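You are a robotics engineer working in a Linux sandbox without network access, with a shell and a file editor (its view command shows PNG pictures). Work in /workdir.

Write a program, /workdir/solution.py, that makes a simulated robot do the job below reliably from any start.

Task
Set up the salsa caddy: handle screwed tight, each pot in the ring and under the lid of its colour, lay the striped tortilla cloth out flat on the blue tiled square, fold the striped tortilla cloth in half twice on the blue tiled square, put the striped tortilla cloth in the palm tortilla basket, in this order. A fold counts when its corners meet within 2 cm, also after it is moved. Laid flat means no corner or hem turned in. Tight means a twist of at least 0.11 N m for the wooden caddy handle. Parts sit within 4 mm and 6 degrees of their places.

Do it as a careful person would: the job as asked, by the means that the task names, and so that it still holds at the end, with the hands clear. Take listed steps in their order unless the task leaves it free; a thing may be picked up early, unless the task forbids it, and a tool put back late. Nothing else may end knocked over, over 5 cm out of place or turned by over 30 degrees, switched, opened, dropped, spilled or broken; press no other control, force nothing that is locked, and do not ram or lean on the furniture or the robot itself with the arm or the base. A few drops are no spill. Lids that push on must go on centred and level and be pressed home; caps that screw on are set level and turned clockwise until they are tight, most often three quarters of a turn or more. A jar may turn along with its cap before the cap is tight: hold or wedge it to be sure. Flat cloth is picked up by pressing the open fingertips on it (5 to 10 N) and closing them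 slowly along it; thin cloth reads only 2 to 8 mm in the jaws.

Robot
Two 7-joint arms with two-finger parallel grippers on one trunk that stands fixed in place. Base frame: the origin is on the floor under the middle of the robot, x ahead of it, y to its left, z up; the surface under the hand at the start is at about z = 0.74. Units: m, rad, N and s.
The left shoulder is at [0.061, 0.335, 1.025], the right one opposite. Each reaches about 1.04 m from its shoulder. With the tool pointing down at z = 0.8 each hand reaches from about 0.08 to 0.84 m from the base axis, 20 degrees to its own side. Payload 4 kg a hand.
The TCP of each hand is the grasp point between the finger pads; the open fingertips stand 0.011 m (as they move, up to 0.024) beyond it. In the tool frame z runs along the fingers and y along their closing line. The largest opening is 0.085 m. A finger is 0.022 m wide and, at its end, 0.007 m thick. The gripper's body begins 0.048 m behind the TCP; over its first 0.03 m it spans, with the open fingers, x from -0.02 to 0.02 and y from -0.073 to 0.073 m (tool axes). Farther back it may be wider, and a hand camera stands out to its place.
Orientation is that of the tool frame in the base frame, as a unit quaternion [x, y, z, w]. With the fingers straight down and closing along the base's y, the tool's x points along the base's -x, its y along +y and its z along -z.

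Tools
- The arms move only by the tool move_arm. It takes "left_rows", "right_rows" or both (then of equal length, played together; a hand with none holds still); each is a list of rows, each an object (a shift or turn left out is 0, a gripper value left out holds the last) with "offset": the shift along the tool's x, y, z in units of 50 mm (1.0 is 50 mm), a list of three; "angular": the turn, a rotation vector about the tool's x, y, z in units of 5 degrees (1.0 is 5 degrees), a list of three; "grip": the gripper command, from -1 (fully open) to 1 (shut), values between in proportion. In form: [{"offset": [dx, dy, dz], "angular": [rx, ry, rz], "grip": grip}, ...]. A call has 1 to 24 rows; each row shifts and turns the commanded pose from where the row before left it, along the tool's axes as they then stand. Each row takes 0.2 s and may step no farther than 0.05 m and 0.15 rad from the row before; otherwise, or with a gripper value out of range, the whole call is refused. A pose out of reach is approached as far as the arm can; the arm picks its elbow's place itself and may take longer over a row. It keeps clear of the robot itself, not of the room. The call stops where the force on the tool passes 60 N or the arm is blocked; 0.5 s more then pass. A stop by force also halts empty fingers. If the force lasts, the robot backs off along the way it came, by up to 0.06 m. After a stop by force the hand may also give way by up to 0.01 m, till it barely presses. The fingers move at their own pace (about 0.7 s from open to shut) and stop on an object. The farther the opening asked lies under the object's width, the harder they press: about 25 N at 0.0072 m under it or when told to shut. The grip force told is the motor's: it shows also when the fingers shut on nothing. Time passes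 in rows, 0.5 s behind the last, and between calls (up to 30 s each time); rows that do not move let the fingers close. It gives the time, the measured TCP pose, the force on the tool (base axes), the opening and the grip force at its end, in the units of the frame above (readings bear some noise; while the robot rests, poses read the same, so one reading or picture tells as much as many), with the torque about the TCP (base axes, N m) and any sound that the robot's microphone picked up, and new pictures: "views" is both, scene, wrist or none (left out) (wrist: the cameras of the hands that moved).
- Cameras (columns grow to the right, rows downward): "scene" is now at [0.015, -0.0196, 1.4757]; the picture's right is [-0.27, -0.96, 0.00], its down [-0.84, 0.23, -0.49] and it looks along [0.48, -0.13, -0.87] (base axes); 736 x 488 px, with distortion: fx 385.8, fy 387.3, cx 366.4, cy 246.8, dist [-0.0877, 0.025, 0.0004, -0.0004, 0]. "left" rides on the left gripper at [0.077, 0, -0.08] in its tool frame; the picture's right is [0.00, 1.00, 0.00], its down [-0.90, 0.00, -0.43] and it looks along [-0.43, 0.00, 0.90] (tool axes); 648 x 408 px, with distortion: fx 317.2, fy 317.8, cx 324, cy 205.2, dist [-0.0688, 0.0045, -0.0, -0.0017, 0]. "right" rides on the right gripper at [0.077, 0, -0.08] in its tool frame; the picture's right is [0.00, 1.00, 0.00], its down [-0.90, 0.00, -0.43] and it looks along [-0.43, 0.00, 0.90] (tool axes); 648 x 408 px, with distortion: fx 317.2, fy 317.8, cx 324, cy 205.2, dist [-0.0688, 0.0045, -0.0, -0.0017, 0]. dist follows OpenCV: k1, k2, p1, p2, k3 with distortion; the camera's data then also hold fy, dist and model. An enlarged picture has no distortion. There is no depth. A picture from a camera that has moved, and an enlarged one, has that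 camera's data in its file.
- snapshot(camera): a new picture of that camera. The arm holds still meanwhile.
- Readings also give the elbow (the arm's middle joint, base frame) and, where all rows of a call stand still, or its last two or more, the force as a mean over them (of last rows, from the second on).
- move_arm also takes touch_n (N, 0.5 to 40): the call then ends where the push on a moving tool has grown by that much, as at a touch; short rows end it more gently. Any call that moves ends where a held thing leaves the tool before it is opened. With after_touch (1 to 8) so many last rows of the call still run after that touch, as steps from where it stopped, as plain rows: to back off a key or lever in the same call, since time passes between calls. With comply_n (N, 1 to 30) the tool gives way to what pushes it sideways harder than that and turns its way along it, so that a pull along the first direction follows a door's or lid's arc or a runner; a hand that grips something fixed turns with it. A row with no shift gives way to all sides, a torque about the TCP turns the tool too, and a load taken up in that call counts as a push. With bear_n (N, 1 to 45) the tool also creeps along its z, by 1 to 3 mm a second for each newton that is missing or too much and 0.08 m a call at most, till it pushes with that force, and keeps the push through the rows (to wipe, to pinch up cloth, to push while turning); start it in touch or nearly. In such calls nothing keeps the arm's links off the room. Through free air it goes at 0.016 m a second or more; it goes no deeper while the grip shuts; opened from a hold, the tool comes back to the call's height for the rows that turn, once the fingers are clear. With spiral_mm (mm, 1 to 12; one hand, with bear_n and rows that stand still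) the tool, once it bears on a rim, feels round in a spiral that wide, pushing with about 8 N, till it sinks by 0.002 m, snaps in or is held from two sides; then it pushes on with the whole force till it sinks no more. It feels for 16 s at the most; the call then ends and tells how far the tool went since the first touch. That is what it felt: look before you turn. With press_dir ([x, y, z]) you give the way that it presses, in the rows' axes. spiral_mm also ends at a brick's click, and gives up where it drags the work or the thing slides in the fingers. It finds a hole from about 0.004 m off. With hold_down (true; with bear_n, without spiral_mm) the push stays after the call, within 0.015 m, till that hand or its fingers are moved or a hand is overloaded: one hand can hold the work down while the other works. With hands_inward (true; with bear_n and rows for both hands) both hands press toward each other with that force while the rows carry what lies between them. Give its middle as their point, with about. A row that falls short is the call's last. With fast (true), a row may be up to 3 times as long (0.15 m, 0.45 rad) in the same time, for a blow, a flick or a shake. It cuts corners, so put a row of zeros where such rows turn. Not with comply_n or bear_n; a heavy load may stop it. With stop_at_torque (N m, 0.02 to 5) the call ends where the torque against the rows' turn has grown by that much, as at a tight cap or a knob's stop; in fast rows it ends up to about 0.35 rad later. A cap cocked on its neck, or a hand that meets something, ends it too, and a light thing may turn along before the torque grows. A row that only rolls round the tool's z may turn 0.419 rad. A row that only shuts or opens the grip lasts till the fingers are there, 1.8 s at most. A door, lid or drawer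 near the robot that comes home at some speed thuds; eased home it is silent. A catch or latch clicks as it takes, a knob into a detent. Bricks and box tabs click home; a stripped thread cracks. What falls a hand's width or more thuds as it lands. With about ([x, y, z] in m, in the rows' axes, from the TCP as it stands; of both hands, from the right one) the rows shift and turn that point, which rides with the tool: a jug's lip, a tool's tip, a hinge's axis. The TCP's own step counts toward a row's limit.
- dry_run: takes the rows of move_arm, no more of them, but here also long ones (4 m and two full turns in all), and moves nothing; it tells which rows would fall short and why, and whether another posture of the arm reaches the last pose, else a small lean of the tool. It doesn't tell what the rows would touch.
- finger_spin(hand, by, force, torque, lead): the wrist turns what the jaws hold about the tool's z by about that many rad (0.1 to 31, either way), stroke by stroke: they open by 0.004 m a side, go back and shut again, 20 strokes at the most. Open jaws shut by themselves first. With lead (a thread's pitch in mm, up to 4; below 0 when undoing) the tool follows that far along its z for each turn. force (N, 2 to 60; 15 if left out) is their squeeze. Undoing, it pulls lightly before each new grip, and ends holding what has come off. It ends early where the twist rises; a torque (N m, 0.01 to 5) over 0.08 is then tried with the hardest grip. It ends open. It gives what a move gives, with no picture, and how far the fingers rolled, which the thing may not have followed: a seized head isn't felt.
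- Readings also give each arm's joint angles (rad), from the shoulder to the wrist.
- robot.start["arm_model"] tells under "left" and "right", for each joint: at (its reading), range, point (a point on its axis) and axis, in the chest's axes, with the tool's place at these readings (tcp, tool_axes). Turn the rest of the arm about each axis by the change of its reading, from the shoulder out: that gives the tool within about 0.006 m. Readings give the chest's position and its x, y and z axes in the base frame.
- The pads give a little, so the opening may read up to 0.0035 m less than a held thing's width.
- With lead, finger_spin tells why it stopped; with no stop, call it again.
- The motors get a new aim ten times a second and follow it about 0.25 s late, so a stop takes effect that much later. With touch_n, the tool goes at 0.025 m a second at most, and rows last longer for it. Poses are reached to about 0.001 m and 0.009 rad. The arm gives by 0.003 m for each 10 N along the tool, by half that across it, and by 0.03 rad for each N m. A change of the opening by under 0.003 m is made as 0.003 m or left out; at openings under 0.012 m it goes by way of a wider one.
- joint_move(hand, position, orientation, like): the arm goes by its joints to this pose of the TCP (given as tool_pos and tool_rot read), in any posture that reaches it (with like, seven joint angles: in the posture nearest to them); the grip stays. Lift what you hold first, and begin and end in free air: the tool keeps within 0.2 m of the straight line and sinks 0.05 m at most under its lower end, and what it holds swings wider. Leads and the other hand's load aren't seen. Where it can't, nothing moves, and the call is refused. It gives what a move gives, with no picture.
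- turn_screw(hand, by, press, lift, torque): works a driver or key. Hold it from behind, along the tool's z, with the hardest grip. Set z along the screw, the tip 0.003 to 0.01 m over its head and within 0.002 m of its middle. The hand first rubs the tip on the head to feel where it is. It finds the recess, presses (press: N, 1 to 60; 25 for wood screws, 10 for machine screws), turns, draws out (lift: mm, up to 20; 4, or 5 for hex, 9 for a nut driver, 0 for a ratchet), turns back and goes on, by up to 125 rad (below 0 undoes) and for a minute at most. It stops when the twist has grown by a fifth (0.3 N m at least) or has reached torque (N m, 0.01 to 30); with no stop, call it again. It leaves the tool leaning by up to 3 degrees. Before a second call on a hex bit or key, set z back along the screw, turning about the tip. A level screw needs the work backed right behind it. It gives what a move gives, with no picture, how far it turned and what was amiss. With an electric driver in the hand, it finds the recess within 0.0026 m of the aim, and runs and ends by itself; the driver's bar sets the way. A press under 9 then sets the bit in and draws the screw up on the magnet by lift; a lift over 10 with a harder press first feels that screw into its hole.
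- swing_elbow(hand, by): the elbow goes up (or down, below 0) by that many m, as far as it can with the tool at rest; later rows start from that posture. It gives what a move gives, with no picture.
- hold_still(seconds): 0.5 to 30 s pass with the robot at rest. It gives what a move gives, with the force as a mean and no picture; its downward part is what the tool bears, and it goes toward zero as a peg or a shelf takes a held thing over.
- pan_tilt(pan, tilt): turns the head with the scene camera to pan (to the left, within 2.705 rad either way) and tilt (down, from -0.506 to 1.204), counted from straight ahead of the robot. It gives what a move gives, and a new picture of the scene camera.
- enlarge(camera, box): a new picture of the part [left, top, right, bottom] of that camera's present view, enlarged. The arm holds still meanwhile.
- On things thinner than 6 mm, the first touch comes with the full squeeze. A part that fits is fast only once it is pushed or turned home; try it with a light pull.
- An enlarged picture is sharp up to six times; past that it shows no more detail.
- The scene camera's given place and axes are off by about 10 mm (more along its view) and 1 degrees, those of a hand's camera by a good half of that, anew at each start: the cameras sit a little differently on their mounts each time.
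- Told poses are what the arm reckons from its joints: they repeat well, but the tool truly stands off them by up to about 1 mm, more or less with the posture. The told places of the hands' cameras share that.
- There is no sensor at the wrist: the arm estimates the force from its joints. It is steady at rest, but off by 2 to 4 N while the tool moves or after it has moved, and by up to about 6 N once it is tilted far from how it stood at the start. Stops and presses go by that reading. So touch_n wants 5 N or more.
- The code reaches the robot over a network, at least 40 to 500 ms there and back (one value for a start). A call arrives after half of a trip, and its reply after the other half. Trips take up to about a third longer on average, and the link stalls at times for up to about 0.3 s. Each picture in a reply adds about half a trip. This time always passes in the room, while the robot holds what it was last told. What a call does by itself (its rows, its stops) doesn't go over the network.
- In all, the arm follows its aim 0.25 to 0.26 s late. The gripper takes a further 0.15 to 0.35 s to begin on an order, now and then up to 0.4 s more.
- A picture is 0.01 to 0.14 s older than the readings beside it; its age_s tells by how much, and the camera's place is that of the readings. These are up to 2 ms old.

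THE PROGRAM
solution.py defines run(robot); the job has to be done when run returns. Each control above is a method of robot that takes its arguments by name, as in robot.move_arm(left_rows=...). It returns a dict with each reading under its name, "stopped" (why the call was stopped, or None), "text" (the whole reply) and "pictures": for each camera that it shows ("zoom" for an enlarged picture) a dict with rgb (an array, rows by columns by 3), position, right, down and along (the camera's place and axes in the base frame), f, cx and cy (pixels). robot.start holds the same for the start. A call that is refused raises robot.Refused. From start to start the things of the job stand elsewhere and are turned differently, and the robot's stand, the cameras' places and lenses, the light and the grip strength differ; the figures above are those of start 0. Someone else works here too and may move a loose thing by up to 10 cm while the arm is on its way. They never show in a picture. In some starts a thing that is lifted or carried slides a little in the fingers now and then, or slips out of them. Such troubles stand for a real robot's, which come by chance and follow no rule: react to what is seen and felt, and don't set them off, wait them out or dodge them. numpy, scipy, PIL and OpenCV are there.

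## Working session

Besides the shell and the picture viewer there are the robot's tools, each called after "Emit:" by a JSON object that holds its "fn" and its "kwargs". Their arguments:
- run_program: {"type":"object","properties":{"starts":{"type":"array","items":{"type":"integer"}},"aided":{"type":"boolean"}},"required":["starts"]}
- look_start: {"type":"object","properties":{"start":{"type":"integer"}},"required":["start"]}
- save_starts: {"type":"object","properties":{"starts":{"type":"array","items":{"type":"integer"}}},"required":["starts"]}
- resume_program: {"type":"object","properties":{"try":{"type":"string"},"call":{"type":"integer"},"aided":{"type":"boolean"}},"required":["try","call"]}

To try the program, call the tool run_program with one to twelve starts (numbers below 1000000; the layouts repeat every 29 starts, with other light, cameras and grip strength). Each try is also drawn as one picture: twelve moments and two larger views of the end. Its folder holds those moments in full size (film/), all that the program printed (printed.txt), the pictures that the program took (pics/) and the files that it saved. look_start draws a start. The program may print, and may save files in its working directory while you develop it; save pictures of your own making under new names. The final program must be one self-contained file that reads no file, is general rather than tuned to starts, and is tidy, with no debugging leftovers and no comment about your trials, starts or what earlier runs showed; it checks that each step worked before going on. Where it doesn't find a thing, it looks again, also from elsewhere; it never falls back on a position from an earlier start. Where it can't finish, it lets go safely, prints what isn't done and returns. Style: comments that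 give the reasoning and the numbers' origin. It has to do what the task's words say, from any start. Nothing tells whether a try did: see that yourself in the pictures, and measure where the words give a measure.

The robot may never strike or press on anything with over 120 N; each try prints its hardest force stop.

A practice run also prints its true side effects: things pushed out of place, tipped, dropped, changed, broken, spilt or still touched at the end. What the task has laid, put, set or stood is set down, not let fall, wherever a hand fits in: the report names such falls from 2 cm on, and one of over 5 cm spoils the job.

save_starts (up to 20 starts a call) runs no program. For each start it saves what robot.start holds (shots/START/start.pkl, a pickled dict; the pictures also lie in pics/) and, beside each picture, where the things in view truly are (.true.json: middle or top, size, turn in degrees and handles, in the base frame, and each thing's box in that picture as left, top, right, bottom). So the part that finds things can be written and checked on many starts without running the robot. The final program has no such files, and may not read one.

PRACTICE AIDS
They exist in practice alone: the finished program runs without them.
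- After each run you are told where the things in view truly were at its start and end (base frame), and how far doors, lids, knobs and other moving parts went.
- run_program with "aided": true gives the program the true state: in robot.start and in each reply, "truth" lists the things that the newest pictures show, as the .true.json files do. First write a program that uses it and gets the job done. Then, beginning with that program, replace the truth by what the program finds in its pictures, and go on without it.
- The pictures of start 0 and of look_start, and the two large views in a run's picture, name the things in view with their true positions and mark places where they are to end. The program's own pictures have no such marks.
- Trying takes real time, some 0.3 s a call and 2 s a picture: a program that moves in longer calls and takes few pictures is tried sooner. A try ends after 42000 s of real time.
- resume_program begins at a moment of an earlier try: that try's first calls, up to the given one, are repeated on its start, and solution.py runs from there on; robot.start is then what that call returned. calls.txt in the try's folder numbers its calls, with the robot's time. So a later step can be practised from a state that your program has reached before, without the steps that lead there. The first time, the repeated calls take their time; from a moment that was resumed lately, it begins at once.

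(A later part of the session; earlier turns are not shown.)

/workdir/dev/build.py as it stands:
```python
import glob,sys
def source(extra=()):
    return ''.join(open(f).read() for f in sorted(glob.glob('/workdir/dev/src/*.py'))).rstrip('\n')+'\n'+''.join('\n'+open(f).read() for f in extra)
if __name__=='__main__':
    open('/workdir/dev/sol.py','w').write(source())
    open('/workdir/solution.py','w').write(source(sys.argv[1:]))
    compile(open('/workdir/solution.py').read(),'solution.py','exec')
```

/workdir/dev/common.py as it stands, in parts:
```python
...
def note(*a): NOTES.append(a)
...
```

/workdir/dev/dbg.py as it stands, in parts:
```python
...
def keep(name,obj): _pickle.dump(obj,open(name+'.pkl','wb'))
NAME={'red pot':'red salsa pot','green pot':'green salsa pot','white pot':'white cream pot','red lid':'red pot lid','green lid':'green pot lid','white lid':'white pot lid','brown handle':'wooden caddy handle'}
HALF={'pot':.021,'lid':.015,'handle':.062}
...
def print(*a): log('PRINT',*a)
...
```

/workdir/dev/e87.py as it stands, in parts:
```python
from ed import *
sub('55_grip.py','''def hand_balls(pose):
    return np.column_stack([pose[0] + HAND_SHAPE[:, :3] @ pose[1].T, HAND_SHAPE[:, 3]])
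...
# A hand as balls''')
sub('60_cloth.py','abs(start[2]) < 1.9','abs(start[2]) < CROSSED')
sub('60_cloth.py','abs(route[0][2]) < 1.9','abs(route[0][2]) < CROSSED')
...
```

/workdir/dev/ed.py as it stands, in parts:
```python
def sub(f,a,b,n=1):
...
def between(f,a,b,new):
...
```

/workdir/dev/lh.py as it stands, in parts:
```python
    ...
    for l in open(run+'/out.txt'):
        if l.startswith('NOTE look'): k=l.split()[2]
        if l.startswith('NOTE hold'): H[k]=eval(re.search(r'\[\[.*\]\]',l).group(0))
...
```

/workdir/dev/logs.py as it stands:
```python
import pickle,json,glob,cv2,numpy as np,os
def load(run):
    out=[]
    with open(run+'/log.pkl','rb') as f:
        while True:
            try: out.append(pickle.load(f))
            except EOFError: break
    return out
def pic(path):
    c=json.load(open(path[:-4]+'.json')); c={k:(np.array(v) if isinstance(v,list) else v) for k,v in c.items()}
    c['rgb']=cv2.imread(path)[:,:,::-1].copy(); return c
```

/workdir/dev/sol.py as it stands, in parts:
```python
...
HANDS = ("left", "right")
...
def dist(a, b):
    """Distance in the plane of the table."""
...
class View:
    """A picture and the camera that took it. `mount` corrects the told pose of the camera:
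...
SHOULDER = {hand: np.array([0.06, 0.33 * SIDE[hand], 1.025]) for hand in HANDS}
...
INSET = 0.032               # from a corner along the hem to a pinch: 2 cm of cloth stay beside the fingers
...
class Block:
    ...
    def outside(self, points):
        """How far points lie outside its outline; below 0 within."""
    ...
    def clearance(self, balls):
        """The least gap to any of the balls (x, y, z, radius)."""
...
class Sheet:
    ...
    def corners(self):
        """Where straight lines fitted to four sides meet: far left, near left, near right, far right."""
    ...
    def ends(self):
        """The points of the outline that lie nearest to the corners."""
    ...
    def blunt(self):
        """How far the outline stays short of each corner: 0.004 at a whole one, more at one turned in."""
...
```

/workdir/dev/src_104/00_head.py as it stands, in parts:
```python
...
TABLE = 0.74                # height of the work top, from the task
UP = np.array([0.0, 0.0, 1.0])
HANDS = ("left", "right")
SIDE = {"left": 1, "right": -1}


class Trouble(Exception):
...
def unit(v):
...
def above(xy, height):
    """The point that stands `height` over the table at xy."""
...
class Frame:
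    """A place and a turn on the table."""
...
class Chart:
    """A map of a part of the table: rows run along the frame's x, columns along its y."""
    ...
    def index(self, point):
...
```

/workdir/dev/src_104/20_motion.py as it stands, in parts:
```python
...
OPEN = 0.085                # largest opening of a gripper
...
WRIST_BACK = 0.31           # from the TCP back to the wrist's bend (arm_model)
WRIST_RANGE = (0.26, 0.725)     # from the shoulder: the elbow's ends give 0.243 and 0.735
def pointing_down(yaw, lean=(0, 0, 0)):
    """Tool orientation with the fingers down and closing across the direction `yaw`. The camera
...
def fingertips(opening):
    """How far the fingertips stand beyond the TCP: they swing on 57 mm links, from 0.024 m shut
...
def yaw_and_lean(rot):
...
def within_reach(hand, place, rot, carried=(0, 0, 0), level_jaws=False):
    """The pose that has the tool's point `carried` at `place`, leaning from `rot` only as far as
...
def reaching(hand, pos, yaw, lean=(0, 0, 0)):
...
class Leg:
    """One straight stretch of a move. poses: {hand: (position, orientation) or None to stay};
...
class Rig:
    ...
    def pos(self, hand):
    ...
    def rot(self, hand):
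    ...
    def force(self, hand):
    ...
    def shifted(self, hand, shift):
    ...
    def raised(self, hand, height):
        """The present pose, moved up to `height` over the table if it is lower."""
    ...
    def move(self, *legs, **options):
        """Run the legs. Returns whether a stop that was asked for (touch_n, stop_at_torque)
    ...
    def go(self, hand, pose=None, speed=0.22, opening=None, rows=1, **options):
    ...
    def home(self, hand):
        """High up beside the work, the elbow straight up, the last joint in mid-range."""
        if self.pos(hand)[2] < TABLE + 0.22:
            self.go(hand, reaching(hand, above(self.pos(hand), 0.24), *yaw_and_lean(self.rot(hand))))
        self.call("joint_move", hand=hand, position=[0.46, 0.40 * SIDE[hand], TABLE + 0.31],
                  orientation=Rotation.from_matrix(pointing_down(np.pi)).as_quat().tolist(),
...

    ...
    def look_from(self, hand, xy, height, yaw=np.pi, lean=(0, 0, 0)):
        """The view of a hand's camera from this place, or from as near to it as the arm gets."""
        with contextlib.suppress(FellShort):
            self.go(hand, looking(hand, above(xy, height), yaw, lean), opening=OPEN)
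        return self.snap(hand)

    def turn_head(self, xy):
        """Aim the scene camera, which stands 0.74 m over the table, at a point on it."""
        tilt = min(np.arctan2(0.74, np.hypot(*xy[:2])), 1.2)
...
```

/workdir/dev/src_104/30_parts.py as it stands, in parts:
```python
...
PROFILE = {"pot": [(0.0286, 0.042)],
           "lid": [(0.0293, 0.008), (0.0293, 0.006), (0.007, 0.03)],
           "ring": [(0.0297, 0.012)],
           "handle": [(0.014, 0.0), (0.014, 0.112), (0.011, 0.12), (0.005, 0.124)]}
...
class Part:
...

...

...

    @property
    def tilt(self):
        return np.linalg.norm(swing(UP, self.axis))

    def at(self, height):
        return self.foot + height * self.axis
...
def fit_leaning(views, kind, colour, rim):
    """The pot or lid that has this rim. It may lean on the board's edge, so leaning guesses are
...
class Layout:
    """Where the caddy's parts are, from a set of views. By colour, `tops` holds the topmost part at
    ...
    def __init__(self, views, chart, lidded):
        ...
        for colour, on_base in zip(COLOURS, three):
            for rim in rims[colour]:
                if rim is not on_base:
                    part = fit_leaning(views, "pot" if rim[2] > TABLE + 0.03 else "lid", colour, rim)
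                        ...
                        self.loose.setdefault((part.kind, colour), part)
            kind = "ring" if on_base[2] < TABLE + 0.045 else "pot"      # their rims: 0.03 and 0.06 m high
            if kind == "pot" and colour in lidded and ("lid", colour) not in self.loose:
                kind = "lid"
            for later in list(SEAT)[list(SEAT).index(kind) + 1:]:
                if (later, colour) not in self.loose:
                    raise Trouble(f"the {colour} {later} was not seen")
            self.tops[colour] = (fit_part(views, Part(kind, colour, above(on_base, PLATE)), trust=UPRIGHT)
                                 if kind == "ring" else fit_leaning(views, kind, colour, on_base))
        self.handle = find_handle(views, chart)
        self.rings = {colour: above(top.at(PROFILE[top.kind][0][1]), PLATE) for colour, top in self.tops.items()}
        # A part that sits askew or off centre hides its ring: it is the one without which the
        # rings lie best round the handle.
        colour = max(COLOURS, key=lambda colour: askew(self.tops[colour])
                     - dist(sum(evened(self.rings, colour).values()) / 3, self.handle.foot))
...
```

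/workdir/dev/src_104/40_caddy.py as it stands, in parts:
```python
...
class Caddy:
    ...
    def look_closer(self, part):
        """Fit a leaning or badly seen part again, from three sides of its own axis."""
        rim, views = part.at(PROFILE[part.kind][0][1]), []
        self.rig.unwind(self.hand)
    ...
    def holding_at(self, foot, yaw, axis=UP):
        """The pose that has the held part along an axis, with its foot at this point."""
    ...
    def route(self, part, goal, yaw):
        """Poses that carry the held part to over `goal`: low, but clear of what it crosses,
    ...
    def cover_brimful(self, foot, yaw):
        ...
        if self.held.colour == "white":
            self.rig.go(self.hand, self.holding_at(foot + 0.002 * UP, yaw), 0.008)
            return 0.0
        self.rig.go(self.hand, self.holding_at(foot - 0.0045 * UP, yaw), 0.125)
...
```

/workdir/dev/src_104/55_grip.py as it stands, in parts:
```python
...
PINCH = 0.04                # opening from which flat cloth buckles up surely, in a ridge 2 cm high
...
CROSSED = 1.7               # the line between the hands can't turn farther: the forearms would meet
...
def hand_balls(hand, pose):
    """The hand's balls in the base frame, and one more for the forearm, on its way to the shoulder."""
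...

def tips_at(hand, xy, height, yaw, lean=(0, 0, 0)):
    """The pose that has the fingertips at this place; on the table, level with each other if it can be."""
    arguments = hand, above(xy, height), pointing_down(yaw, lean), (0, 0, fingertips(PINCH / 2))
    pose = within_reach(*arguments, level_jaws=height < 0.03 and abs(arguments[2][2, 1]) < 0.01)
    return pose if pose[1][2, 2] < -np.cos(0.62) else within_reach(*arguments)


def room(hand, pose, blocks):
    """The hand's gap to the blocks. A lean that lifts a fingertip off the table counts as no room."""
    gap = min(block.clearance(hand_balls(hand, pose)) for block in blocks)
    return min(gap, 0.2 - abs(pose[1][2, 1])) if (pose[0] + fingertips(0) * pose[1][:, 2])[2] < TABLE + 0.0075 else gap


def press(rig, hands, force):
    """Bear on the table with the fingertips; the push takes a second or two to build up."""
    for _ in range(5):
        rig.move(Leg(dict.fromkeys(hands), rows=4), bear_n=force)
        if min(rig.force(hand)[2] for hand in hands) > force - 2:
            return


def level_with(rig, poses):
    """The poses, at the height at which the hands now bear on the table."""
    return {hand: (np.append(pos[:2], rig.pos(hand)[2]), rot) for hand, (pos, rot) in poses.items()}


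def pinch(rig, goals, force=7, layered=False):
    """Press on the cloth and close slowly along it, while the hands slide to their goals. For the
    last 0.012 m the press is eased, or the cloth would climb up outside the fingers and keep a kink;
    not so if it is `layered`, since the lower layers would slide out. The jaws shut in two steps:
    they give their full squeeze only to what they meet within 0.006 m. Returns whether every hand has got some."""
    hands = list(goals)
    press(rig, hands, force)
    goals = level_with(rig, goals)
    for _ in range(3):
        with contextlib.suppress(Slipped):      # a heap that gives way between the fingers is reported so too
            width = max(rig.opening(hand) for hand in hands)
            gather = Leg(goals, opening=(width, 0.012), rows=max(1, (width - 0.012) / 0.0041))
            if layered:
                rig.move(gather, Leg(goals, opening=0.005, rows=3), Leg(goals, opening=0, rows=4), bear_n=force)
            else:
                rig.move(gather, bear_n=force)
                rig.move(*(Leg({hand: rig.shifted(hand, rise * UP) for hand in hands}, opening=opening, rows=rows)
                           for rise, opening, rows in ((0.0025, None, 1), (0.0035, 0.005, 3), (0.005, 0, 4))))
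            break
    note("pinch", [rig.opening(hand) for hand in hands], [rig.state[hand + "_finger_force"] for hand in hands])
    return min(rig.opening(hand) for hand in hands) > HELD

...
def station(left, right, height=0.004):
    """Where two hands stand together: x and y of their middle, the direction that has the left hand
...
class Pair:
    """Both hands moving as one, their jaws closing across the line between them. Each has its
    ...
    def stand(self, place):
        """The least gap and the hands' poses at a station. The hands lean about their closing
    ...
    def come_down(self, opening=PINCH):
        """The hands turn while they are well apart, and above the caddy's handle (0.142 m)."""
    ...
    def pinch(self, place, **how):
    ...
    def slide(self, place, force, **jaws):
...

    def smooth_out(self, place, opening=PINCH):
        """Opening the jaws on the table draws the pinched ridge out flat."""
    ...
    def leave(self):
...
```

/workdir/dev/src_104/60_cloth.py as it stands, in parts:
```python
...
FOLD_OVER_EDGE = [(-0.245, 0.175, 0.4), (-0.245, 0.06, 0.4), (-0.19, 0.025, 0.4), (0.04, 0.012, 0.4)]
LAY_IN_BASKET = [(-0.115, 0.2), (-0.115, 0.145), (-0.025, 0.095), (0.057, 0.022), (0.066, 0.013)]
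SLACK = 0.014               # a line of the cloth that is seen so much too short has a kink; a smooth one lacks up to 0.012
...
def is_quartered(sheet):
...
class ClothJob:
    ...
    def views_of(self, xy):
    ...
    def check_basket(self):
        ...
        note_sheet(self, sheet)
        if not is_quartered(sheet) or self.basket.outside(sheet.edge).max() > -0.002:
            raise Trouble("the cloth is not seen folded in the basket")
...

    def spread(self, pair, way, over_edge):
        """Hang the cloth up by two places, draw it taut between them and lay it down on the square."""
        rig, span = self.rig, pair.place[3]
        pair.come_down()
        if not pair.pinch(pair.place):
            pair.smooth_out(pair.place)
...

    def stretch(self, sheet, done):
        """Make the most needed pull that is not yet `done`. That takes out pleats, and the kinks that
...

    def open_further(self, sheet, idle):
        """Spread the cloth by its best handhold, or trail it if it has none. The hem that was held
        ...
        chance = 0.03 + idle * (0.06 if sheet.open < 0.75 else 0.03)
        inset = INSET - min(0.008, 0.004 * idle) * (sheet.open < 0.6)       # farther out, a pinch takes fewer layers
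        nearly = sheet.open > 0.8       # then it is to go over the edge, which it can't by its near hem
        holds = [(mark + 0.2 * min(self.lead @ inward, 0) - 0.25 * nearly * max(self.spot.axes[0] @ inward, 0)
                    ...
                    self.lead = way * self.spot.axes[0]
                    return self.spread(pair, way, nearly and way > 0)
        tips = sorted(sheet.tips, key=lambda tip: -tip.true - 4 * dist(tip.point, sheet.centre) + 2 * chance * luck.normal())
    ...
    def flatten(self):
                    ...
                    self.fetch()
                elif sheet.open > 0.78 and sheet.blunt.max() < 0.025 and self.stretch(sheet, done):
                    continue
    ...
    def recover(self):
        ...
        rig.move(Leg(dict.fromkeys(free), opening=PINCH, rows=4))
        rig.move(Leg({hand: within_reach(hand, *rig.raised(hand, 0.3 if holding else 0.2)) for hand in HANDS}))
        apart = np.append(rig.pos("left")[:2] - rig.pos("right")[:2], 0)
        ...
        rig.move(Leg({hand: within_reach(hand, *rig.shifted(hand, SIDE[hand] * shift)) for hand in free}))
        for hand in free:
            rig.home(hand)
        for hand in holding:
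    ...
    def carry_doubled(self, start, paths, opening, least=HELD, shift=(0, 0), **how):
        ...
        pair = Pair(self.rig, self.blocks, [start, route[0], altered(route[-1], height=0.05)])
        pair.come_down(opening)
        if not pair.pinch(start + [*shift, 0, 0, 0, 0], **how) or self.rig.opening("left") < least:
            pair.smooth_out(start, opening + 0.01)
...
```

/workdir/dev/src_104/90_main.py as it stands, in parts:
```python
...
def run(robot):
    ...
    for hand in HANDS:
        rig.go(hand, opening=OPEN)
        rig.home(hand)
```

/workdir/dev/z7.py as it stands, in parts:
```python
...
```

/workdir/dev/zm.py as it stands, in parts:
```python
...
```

```bash
cd /workdir/dev; cat > t_wr.py <<'E'
from common import *
import glob
out=[]
for run in sorted(glob.glob('/workdir/runs/104*')+glob.glob('/workdir/runs/093*')+glob.glob('/workdir/runs/079*')):
    best=(9,);far=(0,)
    with open(run+'/log.pkl','rb') as f:
        try:
            while 1:
                n,name,r=pickle.load(f)
                if 'left_tool_pos' not in r: continue
                for h,o in (HANDS,HANDS[::-1]):
                    w=np.array(r[h+'_tool_pos'])-.31*Rotation.from_quat(r[h+'_tool_rot']).as_matrix()[:,2]
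                    best=min(best,(round(dist(w,SHOULDER[o]),3),n,h,w.round(3).tolist(),r[h+'_tool_pos']))
                    far=max(far,(round(float(np.linalg.norm(w-SHOULDER[h])),3),n,h,'out of reach' in r['text']))
        except EOFError: pass
    print(run[14:],best,far)
E
timeout 200 python3 t_wr.py; grep -n "NOTE pair" ../runs/104_start201/out.txt | sed -n '14,30p'
```

```text
079_start174 (0.237, 379, 'left', [0.288, -0.265, 1.274], [0.29, -0.2634, 0.9636]) (0.725, 418, 'left', False)
079_start175 (0.299, 23, 'right', [0.33, 0.202, 1.303], [0.4058, 0.2022, 1.0027]) (0.726, 474, 'right', False)
079_start176 (0.399, 23, 'right', [0.429, 0.178, 1.304], [0.5067, 0.1775, 1.0035]) (0.735, 268, 'right', False)
079_start177 (0.362, 12, 'left', [0.376, -0.154, 1.305], [0.4539, -0.1536, 1.0052]) (0.702, 6, 'left', False)
079_start178 (0.393, 23, 'right', [0.426, 0.185, 1.303], [0.5026, 0.183, 1.0025]) (0.726, 17, 'right', False)
079_start179 (0.441, 395, 'right', [0.406, 0.057, 1.046], [0.5416, 0.052, 0.767]) (0.729, 267, 'right', False)
079_start180 (0.308, 498, 'right', [0.281, 0.116, 1.075], [0.2832, 0.1151, 0.7651]) (0.726, 361, 'left', False)
079_start181 (0.273, 531, 'right', [0.313, 0.229, 1.263], [0.3096, 0.2903, 0.9595]) (0.728, 357, 'left', False)
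079_start182 (0.258, 570, 'right', [0.255, 0.16, 1.093], [0.2508, 0.1594, 0.7835]) (0.726, 477, 'right', False)
079_start183 (0.383, 23, 'right', [0.414, 0.183, 1.304], [0.4906, 0.1814, 1.0034]) (0.727, 17, 'right', False)
079_start184 (0.251, 12, 'left', [0.29, -0.23, 1.304], [0.3661, -0.2286, 1.0035]) (0.713, 578, 'left', False)
079_start185 (0.392, 23, 'right', [0.421, 0.176, 1.303], [0.497, 0.1757, 1.0029]) (0.729, 269, 'right', False)
093_start186 (0.251, 380, 'right', [0.208, 0.128, 1.26], [0.2079, 0.2031, 0.9588]) (0.725, 333, 'left', False)
093_start187 (0.258, 12, 'left', [0.296, -0.226, 1.303], [0.3729, -0.2245, 1.0028]) (0.723, 410, 'left', False)
093_start188 (0.28, 23, 'right', [0.3, 0.186, 1.302], [0.377, 0.1837, 1.0022]) (0.678, 17, 'right', False)
093_start189 (0.39, 186, 'right', [0.243, -0.015, 1.241], [0.3399, -0.0708, 0.9521]) (0.726, 479, 'left', False)
093_start190 (0.285, 23, 'right', [0.327, 0.23, 1.304], [0.4053, 0.2294, 1.004]) (0.723, 17, 'right', False)
093_start191 (0.234, 12, 'left', [0.286, -0.27, 1.305], [0.3625, -0.2703, 1.0042]) (0.725, 472, 'left', False)
093_start192 (0.323, 388, 'left', [0.359, -0.207, 1.092], [0.3548, -0.2047, 0.7821]) (0.726, 346, 'left', False)
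093_start193 (0.2, 421, 'right', [0.203, 0.19, 1.249], [0.2152, 0.2951, 0.9577]) (0.672, 381, 'left', False)
093_start194 (0.233, 451, 'right', [0.253, 0.2, 1.246], [0.2663, 0.3192, 0.9598]) (0.726, 359, 'right', False)
093_start195 (0.251, 302, 'left', [0.267, -0.188, 1.466], [0.2662, -0.1899, 1.1561]) (0.725, 418, 'left', False)
093_start196 (0.316, 12, 'left', [0.332, -0.168, 1.303], [0.4079, -0.1667, 1.003]) (0.725, 379, 'left', False)
093_start197 (0.245, 386, 'right', [0.277, 0.216, 1.258], [0.2709, 0.2931, 0.9578]) (0.726, 392, 'right', False)
104_start198 (0.306, 23, 'right', [0.332, 0.19, 1.304], [0.4084, 0.1892, 1.0037]) (0.7, 17, 'right', False)
104_start199 (0.282, 369, 'right', [0.314, 0.207, 1.26], [0.3189, 0.2653, 0.9559]) (0.725, 329, 'left', False)
104_start200 (0.239, 486, 'right', [0.207, 0.141, 1.254], [0.2198, 0.2476, 0.9628]) (0.722, 314, 'left', False)
104_start201 (0.325, 226, 'right', [0.247, 0.064, 1.242], [0.3424, 0.0144, 0.9513]) (0.735, 667, 'right', True)
104_start202 (0.297, 432, 'right', [0.339, 0.229, 1.262], [0.3356, 0.2915, 0.9584]) (0.724, 436, 'right', False)
104_start203 (0.181, 616, 'left', [0.223, -0.252, 1.094], [0.2218, -0.2516, 0.7837]) (0.727, 6, 'left', False)
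104_start204 (0.252, 560, 'right', [0.285, 0.218, 1.344], [0.2844, 0.2769, 1.0394]) (0.723, 479, 'right', False)
104_start205 (0.327, 467, 'right', [0.375, 0.241, 1.26], [0.3691, 0.3011, 0.9559]) (0.727, 720, 'right', False)
104_start206 (0.346, 417, 'left', [0.363, -0.161, 1.274], [0.3633, -0.1607, 0.964]) (0.726, 601, 'left', False)
104_start207 (0.391, 23, 'right', [0.429, 0.202, 1.303], [0.5059, 0.2012, 1.0022]) (0.726, 556, 'left', False)
104_start217 (0.191, 556, 'right', [0.227, 0.237, 1.262], [0.2221, 0.3, 0.9584]) (0.725, 669, 'right', False)
104_start219 (0.233, 655, 'right', [0.286, 0.273, 1.259], [0.2825, 0.3327, 0.9549]) (0.726, 572, 'right', False)
648:NOTE pair [ 0.5812  0.148  -0.78    0.3478  0.004   0.    ] (0, 3.141592653589793) 0.0144
666:NOTE pair [ 0.5896  0.2563 -1.6387  0.1729  0.004   0.    ] (0, 3.141592653589793) 0.0141
697:NOTE pair [ 0.4302  0.1504 -0.0116  0.2713  0.004   0.    ] (0, 0) 0.015
712:NOTE pair [ 0.56    0.1449 -0.8566  0.3714  0.004   0.    ] (3.141592653589793, 3.141592653589793) 0.0144
729:NOTE pair [0.5581 0.2532 1.5187 0.2238 0.004  0.    ] (3.141592653589793, 3.141592653589793) 0.0112
747:NOTE pair [ 0.4206  0.151  -0.0389  0.2855  0.004   0.    ] (0, 0) 0.015
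763:NOTE pair [0.5552 0.1494 0.8151 0.3447 0.004  0.    ] (0, 0) 0.0124
779:NOTE pair [ 0.4465  0.1458 -0.0285  0.1996  0.004   0.    ] (0, 0) 0.015
808:NOTE pair [0.4324 0.1377 0.0133 0.2937 0.004  0.    ] (0, 0) 0.015
823:NOTE pair [0.5649 0.248  1.5116 0.2224 0.004  0.    ] (3.141592653589793, 3.141592653589793) 0.0115
842:NOTE pair [ 0.4317  0.1381 -0.0039  0.3006  0.004   0.    ] (0, 0) 0.015
857:NOTE pair [0.5656 0.248  1.512  0.2239 0.004  0.    ] (3.141592653589793, 3.141592653589793) 0.0112
875:NOTE pair [0.5656 0.248  1.512  0.2239 0.004  0.    ] (3.141592653589793, 3.141592653589793) 0.0112
893:NOTE pair [ 0.4511  0.1391 -0.0116  0.228   0.004   0.    ] (0, 0) 0.015
919:NOTE pair [0.5699 0.1479 0.8234 0.3486 0.004  0.    ] (0, 0) 0.0107
936:NOTE pair [ 0.5679  0.2465 -1.6039  0.2161  0.004   0.    ] (0, 3.141592653589793) 0.0146
```

```bash
cd /workdir/dev; cat t_l3.py; cat common.py; ls t_*.py | tr '\n' ' '; sed -n '/^def test\|^for\|^import\|^from/p' t_lay*.py 2>/dev/null | head
```

```text
from common import *
run='/workdir/runs/104_start198'
c,y,m,T=pickle.load(open(run+'/cal.pkl','rb')); sq=Frame(c,y)
V=[v for v in views_of(run) if v.camera=='right']
S=[int(l.split()[0][1:]) for l in open(run+'/out.txt') if 'snapshot right' in l]
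t=T['green salsa pot']; print(t['centre'],sq.local(np.array(t['centre'])),sq.centre)
ch=Chart(sq,(-.26,.34),(-.68,.12),.0025)
for a,n in ((29,6),(54,6),(67,8),(84,6)):
    W=V[S.index(a):S.index(a)+n]
    rims=find_rims(W,ch,'green'); print(a,[int(v.shows(v.project(np.array([t['centre']])))[0]) for v in W],[r.round(3) for r in rims])
    for r in rims:
        if dist(r,np.array(t['centre']))<.04:
            for k in ('pot','lid'):
                p=fit_leaning(W,k,'green',r); print('   ',k,p.support,np.degrees(p.tilt),p.at(.021)-t['centre'])
import sys,time; sys.path.insert(0,'/workdir/dev')
import build; exec(build.source())
from logs import *
from montage import montage
np.set_printoptions(precision=3,suppress=True,linewidth=200)
def camname(p):
    c=p.split('_')[-1][:-4]; return 'scene' if c=='zoom' else c
def survey(run):
    c,y,m,T=pickle.load(open(run+'/cal.pkl','rb'))
    P=sorted(glob.glob(run+'/pics/*.png'))[3:]
    return Frame(c,y),[View(pic(p),camname(p),m[camname(p)]) for p in P],T
def bgr(a): return np.ascontiguousarray(np.clip(a*180,0,255).astype(np.uint8)[::-1,::-1,::-1])
SURVEYS=sorted(glob.glob('/workdir/runs/006_*'))
def crop(v,p,r,curves=(),size=240,layer=None):
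    c=v.project(np.array([p]))[0]; w=r*v.focal[0]/np.linalg.norm(p-v.pos); s=size/2/w
    M=np.array([[s,0,size/2-s*c[0]],[0,s,size/2-s*c[1]]])
    src=v.picture['rgb'][:,:,::-1] if layer is None else np.dstack([np.clip(layer*300,0,255).astype(np.uint8)]*3)
    im=cv2.warpAffine(np.ascontiguousarray(src),M,(size,size),flags=cv2.INTER_CUBIC)
    for P,col in curves:
        for q in v.project(P)@M[:,:2].T+M[:,2]: cv2.circle(im,tuple(int(round(a)) for a in q),1,col,-1)
    return im
def views_of(run,mounts=None):
    if mounts is None: mounts=pickle.load(open(run+'/cal.pkl','rb'))[2]
    P=sorted(glob.glob(run+'/pics/*.png'),key=lambda p:int(p.split('/')[-1].split('_')[0]))[3:]
    V=[]
    for p in P:
        v=View(pic(p),camname(p),mounts[camname(p)]); v.name=p.split('/')[-1][:-4]; V.append(v)
    return V
NOTES=[]
def note(*a): NOTES.append(a)
def truth0(s):
    T={}
    for f in glob.glob(f'/workdir/shots/{s}/pics/*.true.json'):
        j=json.load(open(f)); j=j if isinstance(j,list) else j.get('things',j)
        for t in j: T[t['name']]=t
    return T
t_b.py t_b2.py t_base.py t_base2.py t_c0.py t_c1.py t_c2.py t_c3.py t_cal.py t_cal2.py t_cal3.py t_cb.py t_col.py t_diag.py t_edge.py t_hold.py t_in.py t_l2.py t_l3.py t_lay.py t_mock.py t_prof.py t_rim.py t_rim2.py t_room.py t_slide.py t_v.py t_wr.py from common import *
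for run in SURVEYS:
```

```bash
cd /workdir/dev; for s in 204:6 204:7 204:8 204:9 205:24 205:26 205:28 206:8 206:9 206:12 206:15 206:17 217:9 217:25 199:14; do grep "NOTE look ${s#*:} " ../runs/104_start${s%:*}/out.txt | sed "s/NOTE look/${s%:*}/; s/\. / /g" | cut -c1-200; done; python3 lq.py 5 320 104:204:6,7,8,9 104:205:24,26,28 104:206:8,9,12,15,17 104:217:9,25 104:199:14
```

```text
204 6 open 0.97 str 0.93 sides [290 286 291 295.] blunt [ 4  5 31  3.] 0.97 [[140, -152, 1], [-113, -98, 19], [-142, 147, 7], [150, 144, 1]]
204 7 open 0.98 str 0.93 sides [297 286 291 293.] blunt [ 2 33  2  3.] 0.98 [[-152, -146, 1], [-111, 107, 20], [143, 146, 9], [142, -147, 1]]
204 8 open 0.98 str 0.93 sides [294 290 290 296.] blunt [ 4  7 31  3.] 0.98 [[145, -148, 1], [-114, -105, 21], [-146, 146, 9], [144, 148, 1]]
204 9 open 0.98 str 0.94 sides [294 286 292 298.] blunt [ 4 32  1  4.] 0.98 [[-152, -146, 1], [-111, 110, 22], [144, 140, 10], [141, -152, 1]]
205 24 open 0.97 str 0.93 sides [286 295 291 286.] blunt [ 1  4 11  3.] 0.98 [[147, -136, 1], [-136, -126, 12], [-151, 159, 4], [138, 158, 5]]
205 26 open 0.99 str 0.94 sides [292 293 292 291.] blunt [ 4 12  2  5.] 0.98 [[-154, -137, 1], [-140, 146, 11], [141, 157, 4], [139, -136, 1]]
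205 28 open 0.99 str 0.93 sides [291 297 289 291.] blunt [ 4  4 12  6.] 1.0 [[138, -125, 1], [-141, -112, 9], [-150, 173, 4], [143, 168, 1]]
206 8 open 0.95 str 0.93 sides [293 266 290 295.] blunt [ 3  1 17  6.] 0.96 [[130, -146, 1], [-125, -125, 6], [-157, 149, 1], [139, 150, 1]]
206 9 open 0.97 str 0.94 sides [289 285 292 297.] blunt [ 4 27  2  3.] 0.98 [[-153, -141, 3], [-128, 133, 27], [145, 144, 1], [142, -153, 1]]
206 12 open 0.99 str 0.93 sides [291 294 294 289.] blunt [ 2  3 14  2.] 0.98 [[147, -151, 1], [-140, -141, 16], [-149, 143, 1], [142, 141, 1]]
206 15 open 1.00 str 0.94 sides [292 292 295 295.] blunt [ 3 13  3  5.] 0.99 [[-153, -147, 1], [-134, 138, 11], [146, 148, 1], [141, -148, 1]]
206 17 open 1.00 str 0.93 sides [295 295 292 293.] blunt [ 5  3 13  3.] 0.99 [[146, -147, 1], [-139, -140, 12], [-155, 145, 1], [140, 147, 1]]
217 9 open 0.94 str 0.91 sides [280 284 286 289.] blunt [1 9 3 9.] 0.95 [[148, 140, 1], [144, -140, 1], [-129, -148, 4], [-125, 125, 9]]
217 25 open 0.99 str 0.94 sides [290 293 295 291.] blunt [ 4  4  2 10.] 0.98 [[-142, -150, 1], [-141, 143, 1], [153, 134, 9], [139, -136, 9]]
199 14 open 0.98 str 0.94 sides [291 290 291 293.] blunt [ 3 10  3  5.] 0.98 [[144, 144, 1], [147, -149, 1], [-147, -153, 7], [-131, 129, 1]]
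```

View /workdir/view/a.png

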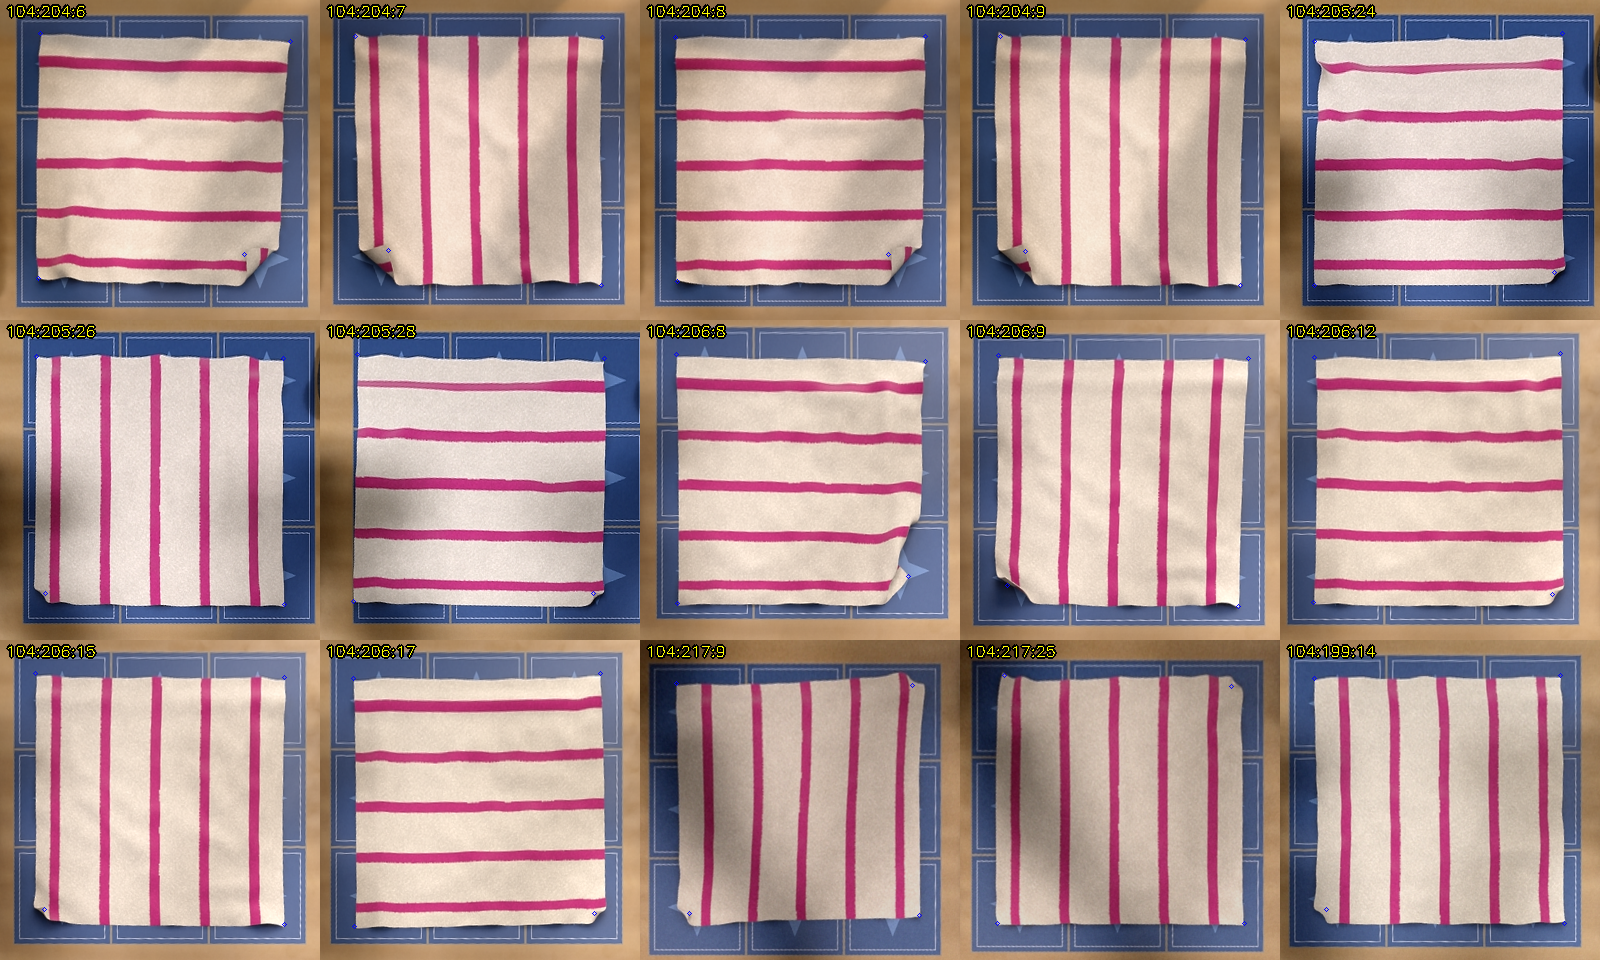

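```bash
cd /workdir/dev; cat > e1.py <<'E'
from ed import *
# pinch
between('55_grip.py','def tips_at(','def level_with(','''def tips_at(hand, xy, height, yaw, lean=(0, 0, 0)):
    """The pose that has the fingertips at this place; on the table, level with each other if it can be."""
    arguments = hand, above(xy, height), pointing_down(yaw, lean), (0, 0, fingertips(PINCH / 2))
    pose = within_reach(*arguments, level_jaws=height < 0.03 and abs(arguments[2][2, 1]) < 0.01)
    reached = np.linalg.norm(wrist_of(pose) - SHOULDER[hand]) < WRIST_RANGE[1] + 0.003
    return pose if reached and pose[1][2, 2] < -np.cos(0.62) else within_reach(*arguments)


def wrist_of(pose):
    return pose[0] - WRIST_BACK * pose[1][:, 2]


def room(hand, pose, blocks):
    """The hand's gap to the blocks, and to the other upper arm, which the wrist meets 0.18 m from
    its shoulder. A lean that lifts a fingertip off the table counts as no room."""
    gap = min(block.clearance(hand_balls(hand, pose)) for block in blocks)
    gap = min(gap, dist(wrist_of(pose), SHOULDER[OTHER[hand]]) - 0.19)
    return min(gap, 0.2 - abs(pose[1][2, 1])) if (pose[0] + fingertips(0) * pose[1][:, 2])[2] < TABLE + 0.0075 else gap


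def press(rig, hands, force, **options):
    """Bear on the table with the fingertips; the push takes a second or two to build up."""
    for _ in range(5):
        rig.move(Leg(dict.fromkeys(hands), rows=4), bear_n=force, **options)
        if min(rig.force(hand)[2] for hand in hands) > force - 2:
            return


''')
sub('00_head.py','SIDE = {"left": 1, "right": -1}\n','SIDE = {"left": 1, "right": -1}\nOTHER = {"left": "right", "right": "left"}\n')
between('55_grip.py','def pinch(rig','    note("pinch"','''def pinch(rig, goals, force=7, layered=False):
    """Press on the cloth and close slowly along it, while the hands slide to their goals. `layered`
    cloth is gathered in one go, or its lower layers would slide out. Otherwise the press is eased
    for the last 0.012 m, or the cloth would climb up outside the fingers and keep a kink; and the
    jaws pause at 0.005 m, since they give their full squeeze only to what they meet within 0.006 m.
    Returns whether every hand has got some."""
    hands = list(goals)
    press(rig, hands, force)
    goals = level_with(rig, goals)
    for _ in range(3):
        with contextlib.suppress(Slipped):      # a heap that gives way between the fingers is reported so too
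            width, rest = max(rig.opening(hand) for hand in hands), 0 if layered else 0.012
            gather = Leg(goals, opening=(width, rest), rows=max(1, (width - rest) / 0.0041))    # the jaws' least step is 0.003
            if layered:
                rig.move(gather, Leg(goals, rows=2), bear_n=force)
            else:
                rig.move(gather, bear_n=force)
                rig.move(*(Leg({hand: rig.shifted(hand, rise * UP) for hand in hands}, opening=opening, rows=rows)
                           for rise, opening, rows in ((0.0025, None, 1), (0.0035, 0.005, 3), (0.005, 0, 4))))
            break
''')
sub('55_grip.py','''    def smooth_out(self''','''    def stroke(self, hand, place):
        """One hand slides lightly over the cloth, while the other holds it down three times as hard."""
        press(self.rig, [OTHER[hand]], 18, hold_down=True)
        press(self.rig, [hand], 6)
        self.place = place
        self.rig.move(Leg(level_with(self.rig, {hand: self.stand(place)[1][hand]}), 0.04), bear_n=6)

    def smooth_out(self''')
sub('60_cloth.py','LAY_IN_BASKET = [(-0.115, 0.2), (-0.115, 0.145),','LAY_IN_BASKET = [(-0.135, 0.2), (-0.135, 0.145),')
between('60_cloth.py','    def stretch(self','    def open_further(','''    def plan_slide(self, places, goals):
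        """The pair that slides from two places to their goals, and the station at which it ends."""
        routes = [[station(*places[::order]), station(*goals[::order])] for order in (1, -1)]
        return max(((Pair(self.rig, self.blocks, route), route[1]) for route in routes if abs(route[0][2]) < CROSSED),
                   key=lambda plan: plan[0].margin)

    def stretch(self, sheet, done):
        """Make the most needed pull that is not yet `done`. That takes out pleats, and the kinks that
        pinches leave near corners, which no hanging undoes. Returns whether there was one to make."""
        for line, need, places, goals in sorted(self.pulls(sheet), key=lambda pull: -pull[1]):
            if need >= SLACK and line not in done:
                pair, end = self.plan_slide(places, goals)
                note("act", "S%d:%d%s" % (line, need * 1000, "" if pair.margin > 0.002 else "x"))
                if pair.margin > 0.002:
                    done.add(line)
                    pair.come_down(0.005)
                    pair.slide(end, 9)
                    pair.leave()
                    return True
        return False

    def iron(self, sheet, done):
        """Stroke the bluntest corner outward, unless that is `done`: one that has curled up stays so,
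        however often the cloth is hung. Returns whether there was a stroke to make."""
        number = np.argmax(sheet.blunt)
        corner, inward = sheet.corners[number], unit(sheet.centre - sheet.corners[number])
        if not 0.009 < sheet.blunt[number] < 0.04 or ("corner", number) in done:
            return False
        start = corner + (2 * sheet.blunt[number] + 0.022) * inward       # a finger's width inside its tip
        pair, end = self.plan_slide([start, start + 0.15 * inward], [corner, start + 0.15 * inward])
        note("act", "I%d:%d%s" % (number, sheet.blunt[number] * 1000, "" if pair.margin > 0.002 else "x"))
        if pair.margin <= 0.002:
            return False
        done.add(("corner", number))
        pair.come_down(0.005)
        pair.stroke(min(HANDS, key=lambda hand: dist(self.rig.pos(hand), corner)), end)
        pair.leave()
        return True

''')
sub('60_cloth.py','''                elif sheet.open > 0.78 and''','''                elif sheet.open > 0.955 and self.iron(sheet, done):
                    continue
                elif sheet.open > 0.78 and''')
sub('60_cloth.py','''    def spread(self, pair, way, over_edge):''','''    def spread(self, pair, way, opening, over_edge):''')
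sub('60_cloth.py','''        pair.come_down()
        if not pair.pinch(pair.place):''','''        pair.come_down(opening)
        if not pair.pinch(pair.place):''')
sub('60_cloth.py','''        inset = INSET - min(0.008, 0.004 * idle) * (sheet.open < 0.6)       # farther out, a pinch takes fewer layers
''','''        # A narrower pinch farther out takes fewer layers, but also misses more often.
        inset, opening = (INSET - 0.01, PINCH - 0.008) if idle % 3 and sheet.open < 0.6 else (INSET, PINCH)
''')
sub('60_cloth.py','self.spread(pair, way, nearly','self.spread(pair, way, opening, nearly')
sub('60_cloth.py','''        if not is_quartered(sheet) or self.basket.outside(sheet.edge).max() > -0.002:''','''        # A top layer that has slid may stay within the outline, but its stripes then bend.
        if not is_quartered(sheet) or sheet.straight < 0.925 or self.basket.outside(sheet.edge).max() > -0.002:''')
between('60_cloth.py','''        rig.move(Leg({hand: within_reach(hand, *rig.raised(hand, 0.3 if''','''        for hand in free:
            rig.home''','''        with contextlib.suppress(FellShort):
            rig.move(Leg({hand: within_reach(hand, *rig.raised(hand, 0.3 if holding else 0.2)) for hand in HANDS}))
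            apart = np.append(rig.pos("left")[:2] - rig.pos("right")[:2], 0)
            shift = unit(apart) * max(0.0, 0.28 - np.linalg.norm(apart)) / len(free)
            rig.move(Leg({hand: within_reach(hand, *rig.shifted(hand, SIDE[hand] * shift)) for hand in free}))
''')
sub('20_motion.py','''            self.go(hand, reaching(hand, above(self.pos(hand), 0.24), *yaw_and_lean(self.rot(hand))))
''','''            x, y, _ = self.pos(hand)
            y = SIDE[hand] * max(SIDE[hand] * y, -0.12)     # out from under the other arm as it rises
            self.go(hand, reaching(hand, above((x, y), 0.24), *yaw_and_lean(self.rot(hand))))
''')
sub('90_main.py','''        rig.go(hand, opening=OPEN)
        rig.home(hand)''','''        with contextlib.suppress(Trouble):
            rig.go(hand, opening=OPEN)
            rig.home(hand)''')
sub('40_caddy.py','''            self.rig.go(self.hand, self.holding_at(foot + 0.002 * UP, yaw), 0.008)
''','''            self.rig.move(*(Leg({self.hand: self.holding_at(foot + height * UP, yaw)}, speed, rows=rows)
                            for height, speed, rows in ((0.009, 0.01, 1), (0.002, 0.003, 1), (0.002, 0.003, 15))))
''')
between('30_parts.py','''            for rim in rims[colour]:
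                if rim is not''','''            if kind == "pot" and colour in lidded''','''            kind = "ring" if on_base[2] < TABLE + 0.045 else "pot"      # their rims: 0.03 and 0.06 m high
            parts = [fit_leaning(views, "pot" if rim[2] > TABLE + 0.03 else "lid", colour, rim)
                     for rim in rims[colour] if rim is not on_base]
            if kind == "ring" and len(parts) > 1 and all(part.kind == "lid" for part in parts):
                # The rim of a steeply leaning pot can seem as low as a lid's; it then makes the poorer lid.
                lid, other = sorted(parts[:2], key=lambda part: -part.support)
                parts = [lid, fit_leaning(views, "pot", colour, above(other.foot, 0.04))]
            for part in parts:
                # Salsa up to the brim of another pot looks like a red rim too.
                filling = colour == "red" and any(dist(part.rim, rim) < 0.01 for rim in rims["green"] + rims["white"])
                if part.support > 0.45 and not (filling and part.support < 0.8):
                    self.loose.setdefault((part.kind, colour), part)
''')
sub('30_parts.py','''    def at(self, height):''','''    @property
    def rim(self):
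        return self.at(PROFILE[self.kind][0][1])

    def at(self, height):''')
sub('30_parts.py','top.at(PROFILE[top.kind][0][1])','top.rim')
sub('40_caddy.py','rim, views = part.at(PROFILE[part.kind][0][1]), []','rim, views = part.rim, []')
E
python3 e1.py && cat > t_l4.py <<'E'
from common import *
run='/workdir/runs/104_start198'
c,y,m,T=pickle.load(open(run+'/cal.pkl','rb')); sq=Frame(c,y)
V=[v for v in views_of(run) if v.camera=='right']
S=[int(l.split()[0][1:]) for l in open(run+'/out.txt') if 'snapshot right' in l]
t=T['green salsa pot']; print(t['centre'],t['tilt'])
ch=Chart(sq,(-.26,.34),(-.68,.12),.0025)
for a,n in ((29,6),(54,6),(67,8),(84,6)):
    W=V[S.index(a):S.index(a)+n]
    try:
        L=Layout(W,ch,set()); p=L.loose['pot','green']; l=L.loose['lid','green']; print(a,p.support,np.degrees(p.tilt),p.at(.021)-t['centre'],l.support,l.at(.015)-T['green pot lid']['centre'])
    except Trouble as e: print(a,e)
E
timeout 250 python3 t_l4.py; timeout 200 python3 t_l3.py
```

```text
[0.274, -0.446, 0.767] 24
29 0.6631578947368421 28.016441580048678 [-0.009 -0.004 -0.012] 0.8557680102362148 [-0.002 -0.001 -0.   ]
54 0.6072585813460811 31.86192245113721 [-0.009 -0.006 -0.014] 0.8636932927911932 [-0.001 -0.001 -0.001]
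67 0.67050603121647 31.24603923055684 [-0.011 -0.005 -0.012] 0.7677669218498794 [-0.002 -0.001 -0.001]
84 0.691124984898518 27.847515278698065 [-0.01  -0.004 -0.012] 0.8709131323772928 [-0.002 -0.001 -0.001]
[0.274, -0.446, 0.767] [-0.191 -0.475] [0.465 0.029]
29 [0, 1, 1, 0, 0, 0] [array([ 0.322, -0.366,  0.756]), array([ 0.587, -0.316,  0.764]), array([ 0.267, -0.446,  0.78 ])]
    pot 0.6631578947368421 28.016441580048678 [-0.009 -0.004 -0.012]
    lid 0.6016082763671875 33.79645023580817 [ 0.004 -0.007  0.031]
54 [0, 1, 1, 0, 0, 0] [array([ 0.322, -0.366,  0.756]), array([ 0.587, -0.316,  0.772]), array([ 0.27 , -0.443,  0.756])]
    pot 0.6422749232578945 29.043061287109005 [-0.01  -0.002 -0.016]
    lid 0.6000231424967448 47.90842072978913 [0.023 0.004 0.095]
67 [0, 0, 1, 1, 1, 1, 1, 0] [array([ 0.322, -0.366,  0.756]), array([ 0.587, -0.316,  0.764]), array([ 0.27 , -0.448,  0.756])]
    pot 0.6143729815344593 36.14216124301605 [-0.009 -0.008 -0.014]
    lid 0.46187911290845435 12.821134057372868 [-0.001  0.     0.01 ]
84 [0, 1, 1, 0, 0, 0] [array([ 0.322, -0.366,  0.756]), array([ 0.587, -0.316,  0.764]), array([ 0.27 , -0.446,  0.756])]
    pot 0.6733893273581921 33.29104934317036 [-0.011 -0.002 -0.014]
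    lid 0.44 32.00100676683988 [0.009 0.004 0.024]
```

```bash
cd /workdir/dev; cat > t_l5.py <<'E'
from common import *
import glob
for run in sorted(glob.glob('/workdir/runs/104*')):
    c,y,m,T=pickle.load(open(run+'/cal.pkl','rb')); sq=Frame(c,y)
    P=[p for p in sorted(glob.glob(run+'/pics/*_right.png'),key=lambda p:int(p.split('/')[-1].split('_')[0]))][6:12]
    W=[View(pic(p),'right',m['right']) for p in P]
    try:
        L=Layout(W,Chart(sq,(-.26,.34),(-.68,.12),.0025),set()); print(run[-3:],*['%s%s %.2f/%.0f'%(p.colour[0],p.kind[0],p.support,np.degrees(p.tilt)) for p in L.loose.values()])
    except Trouble as e: print(run,e)
E
timeout 250 python3 t_l5.py; python3 build.py dbg.py z7.py zm.py && timeout 60 python3 t_mock.py 104_start204 '[6,6,20,20,21,15,15,16,17,17]' 2>&1 | tail -5; cat t_mock.py | head -50; grep "NOTE act\|PRINT\|Error" out.txt /tmp/out.txt 2>/dev/null | tail -20
```

```text
198 rl 0.98/2 rp 0.97/13 gl 0.86/5 gp 0.66/28 wl 0.97/2 wp 0.87/1
199 rl 1.00/0 rp 1.00/0 gl 0.83/1 gp 0.97/1 wp 1.00/1 wl 1.00/1
200 rl 0.99/1 rp 0.99/1 gl 0.84/3 gp 0.98/1 wp 1.00/0 wl 1.00/0
201 rl 0.89/1 rp 1.00/0 gl 0.89/3 gp 0.99/1 wl 0.95/12 wp 1.00/19
202 rl 1.00/0 rp 0.99/1 gl 0.88/2 gp 0.96/0 wl 0.98/1 wp 0.93/16
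203 rl 0.91/2 rp 0.89/1 gl 0.80/3 gp 0.94/2 wl 1.00/2 wp 0.84/2
204 rl 0.99/2 rp 0.96/2 gl 0.84/3 gp 0.98/2 wl 1.00/10 wp 1.00/1
205 rl 0.99/0 rp 1.00/0 gl 0.83/2 gp 1.00/1 wp 0.98/1 wl 1.00/1
/workdir/runs/104_start206 the green lid was not seen
207 rl 0.91/1 rp 0.97/1 gl 0.79/3 gp 0.97/1 wp 0.84/2 wl 1.00/2
217 rl 0.99/1 rp 0.98/0 gl 0.89/3 gp 0.90/0 wl 1.00/0 wp 1.00/1
219 rl 1.00/1 rp 1.00/0 gp 0.81/1 gl 0.90/25 wp 1.00/1 wl 0.99/1
  File "<string>", line 1993, in _dlk
KeyError: 'enough'

END {'name': 'striped tortilla cloth', 'centre': [0.473, 0.034, 0.742], 'corners': [[0.322, -0.111, 0.741], [0.615, -0.117, 0.743], [0.624, 0.171, 0.752], [0.333, 0.185, 0.741]], 'top_z': 0.752, 'own_

import sys,os,time; sys.path.insert(0,'/workdir/dev'); import mock
os.makedirs('/tmp/m',exist_ok=True); os.chdir('/tmp/m'); open('out.txt','w').close()
exec(open('/workdir/solution.py').read())
class M(mock.Mock):
    def pan_tilt(s,**k): return s.snapshot('scene')
    def enlarge(s,**k):
        if sys._getframe(4).f_code.co_name=='look': s.i+=1
        tag,p,t=s.looks[min(s.i,len(s.looks))-1]; return dict(s.st,pictures={'zoom':p},truth=[t])
    def joint_move(s,hand,position,orientation,like): s.st[hand+'_tool_pos']=position; s.st[hand+'_tool_rot']=orientation; s.yaw[hand]=np.pi; s.st[hand+'_joint angles']=like; return dict(s.st)
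m=M('/workdir/runs/'+sys.argv[1],eval(sys.argv[2]))
B=m.cal[3]['palm tortilla basket']
find_basket=lambda v,n:Block(Frame(B['centre'],wrap(np.radians(B['yaw']),np.pi/2)),.21,.025,.04,True)
def find_workplace(rig): rig.mounts=m.cal[2]; return Frame(*m.cal[:2])
t=time.time(); run(m); _b.print(time.time()-t)
_b.print(''.join(l[:200].rstrip()+'\n' for l in open('out.txt') if not l.startswith('  #')))
```

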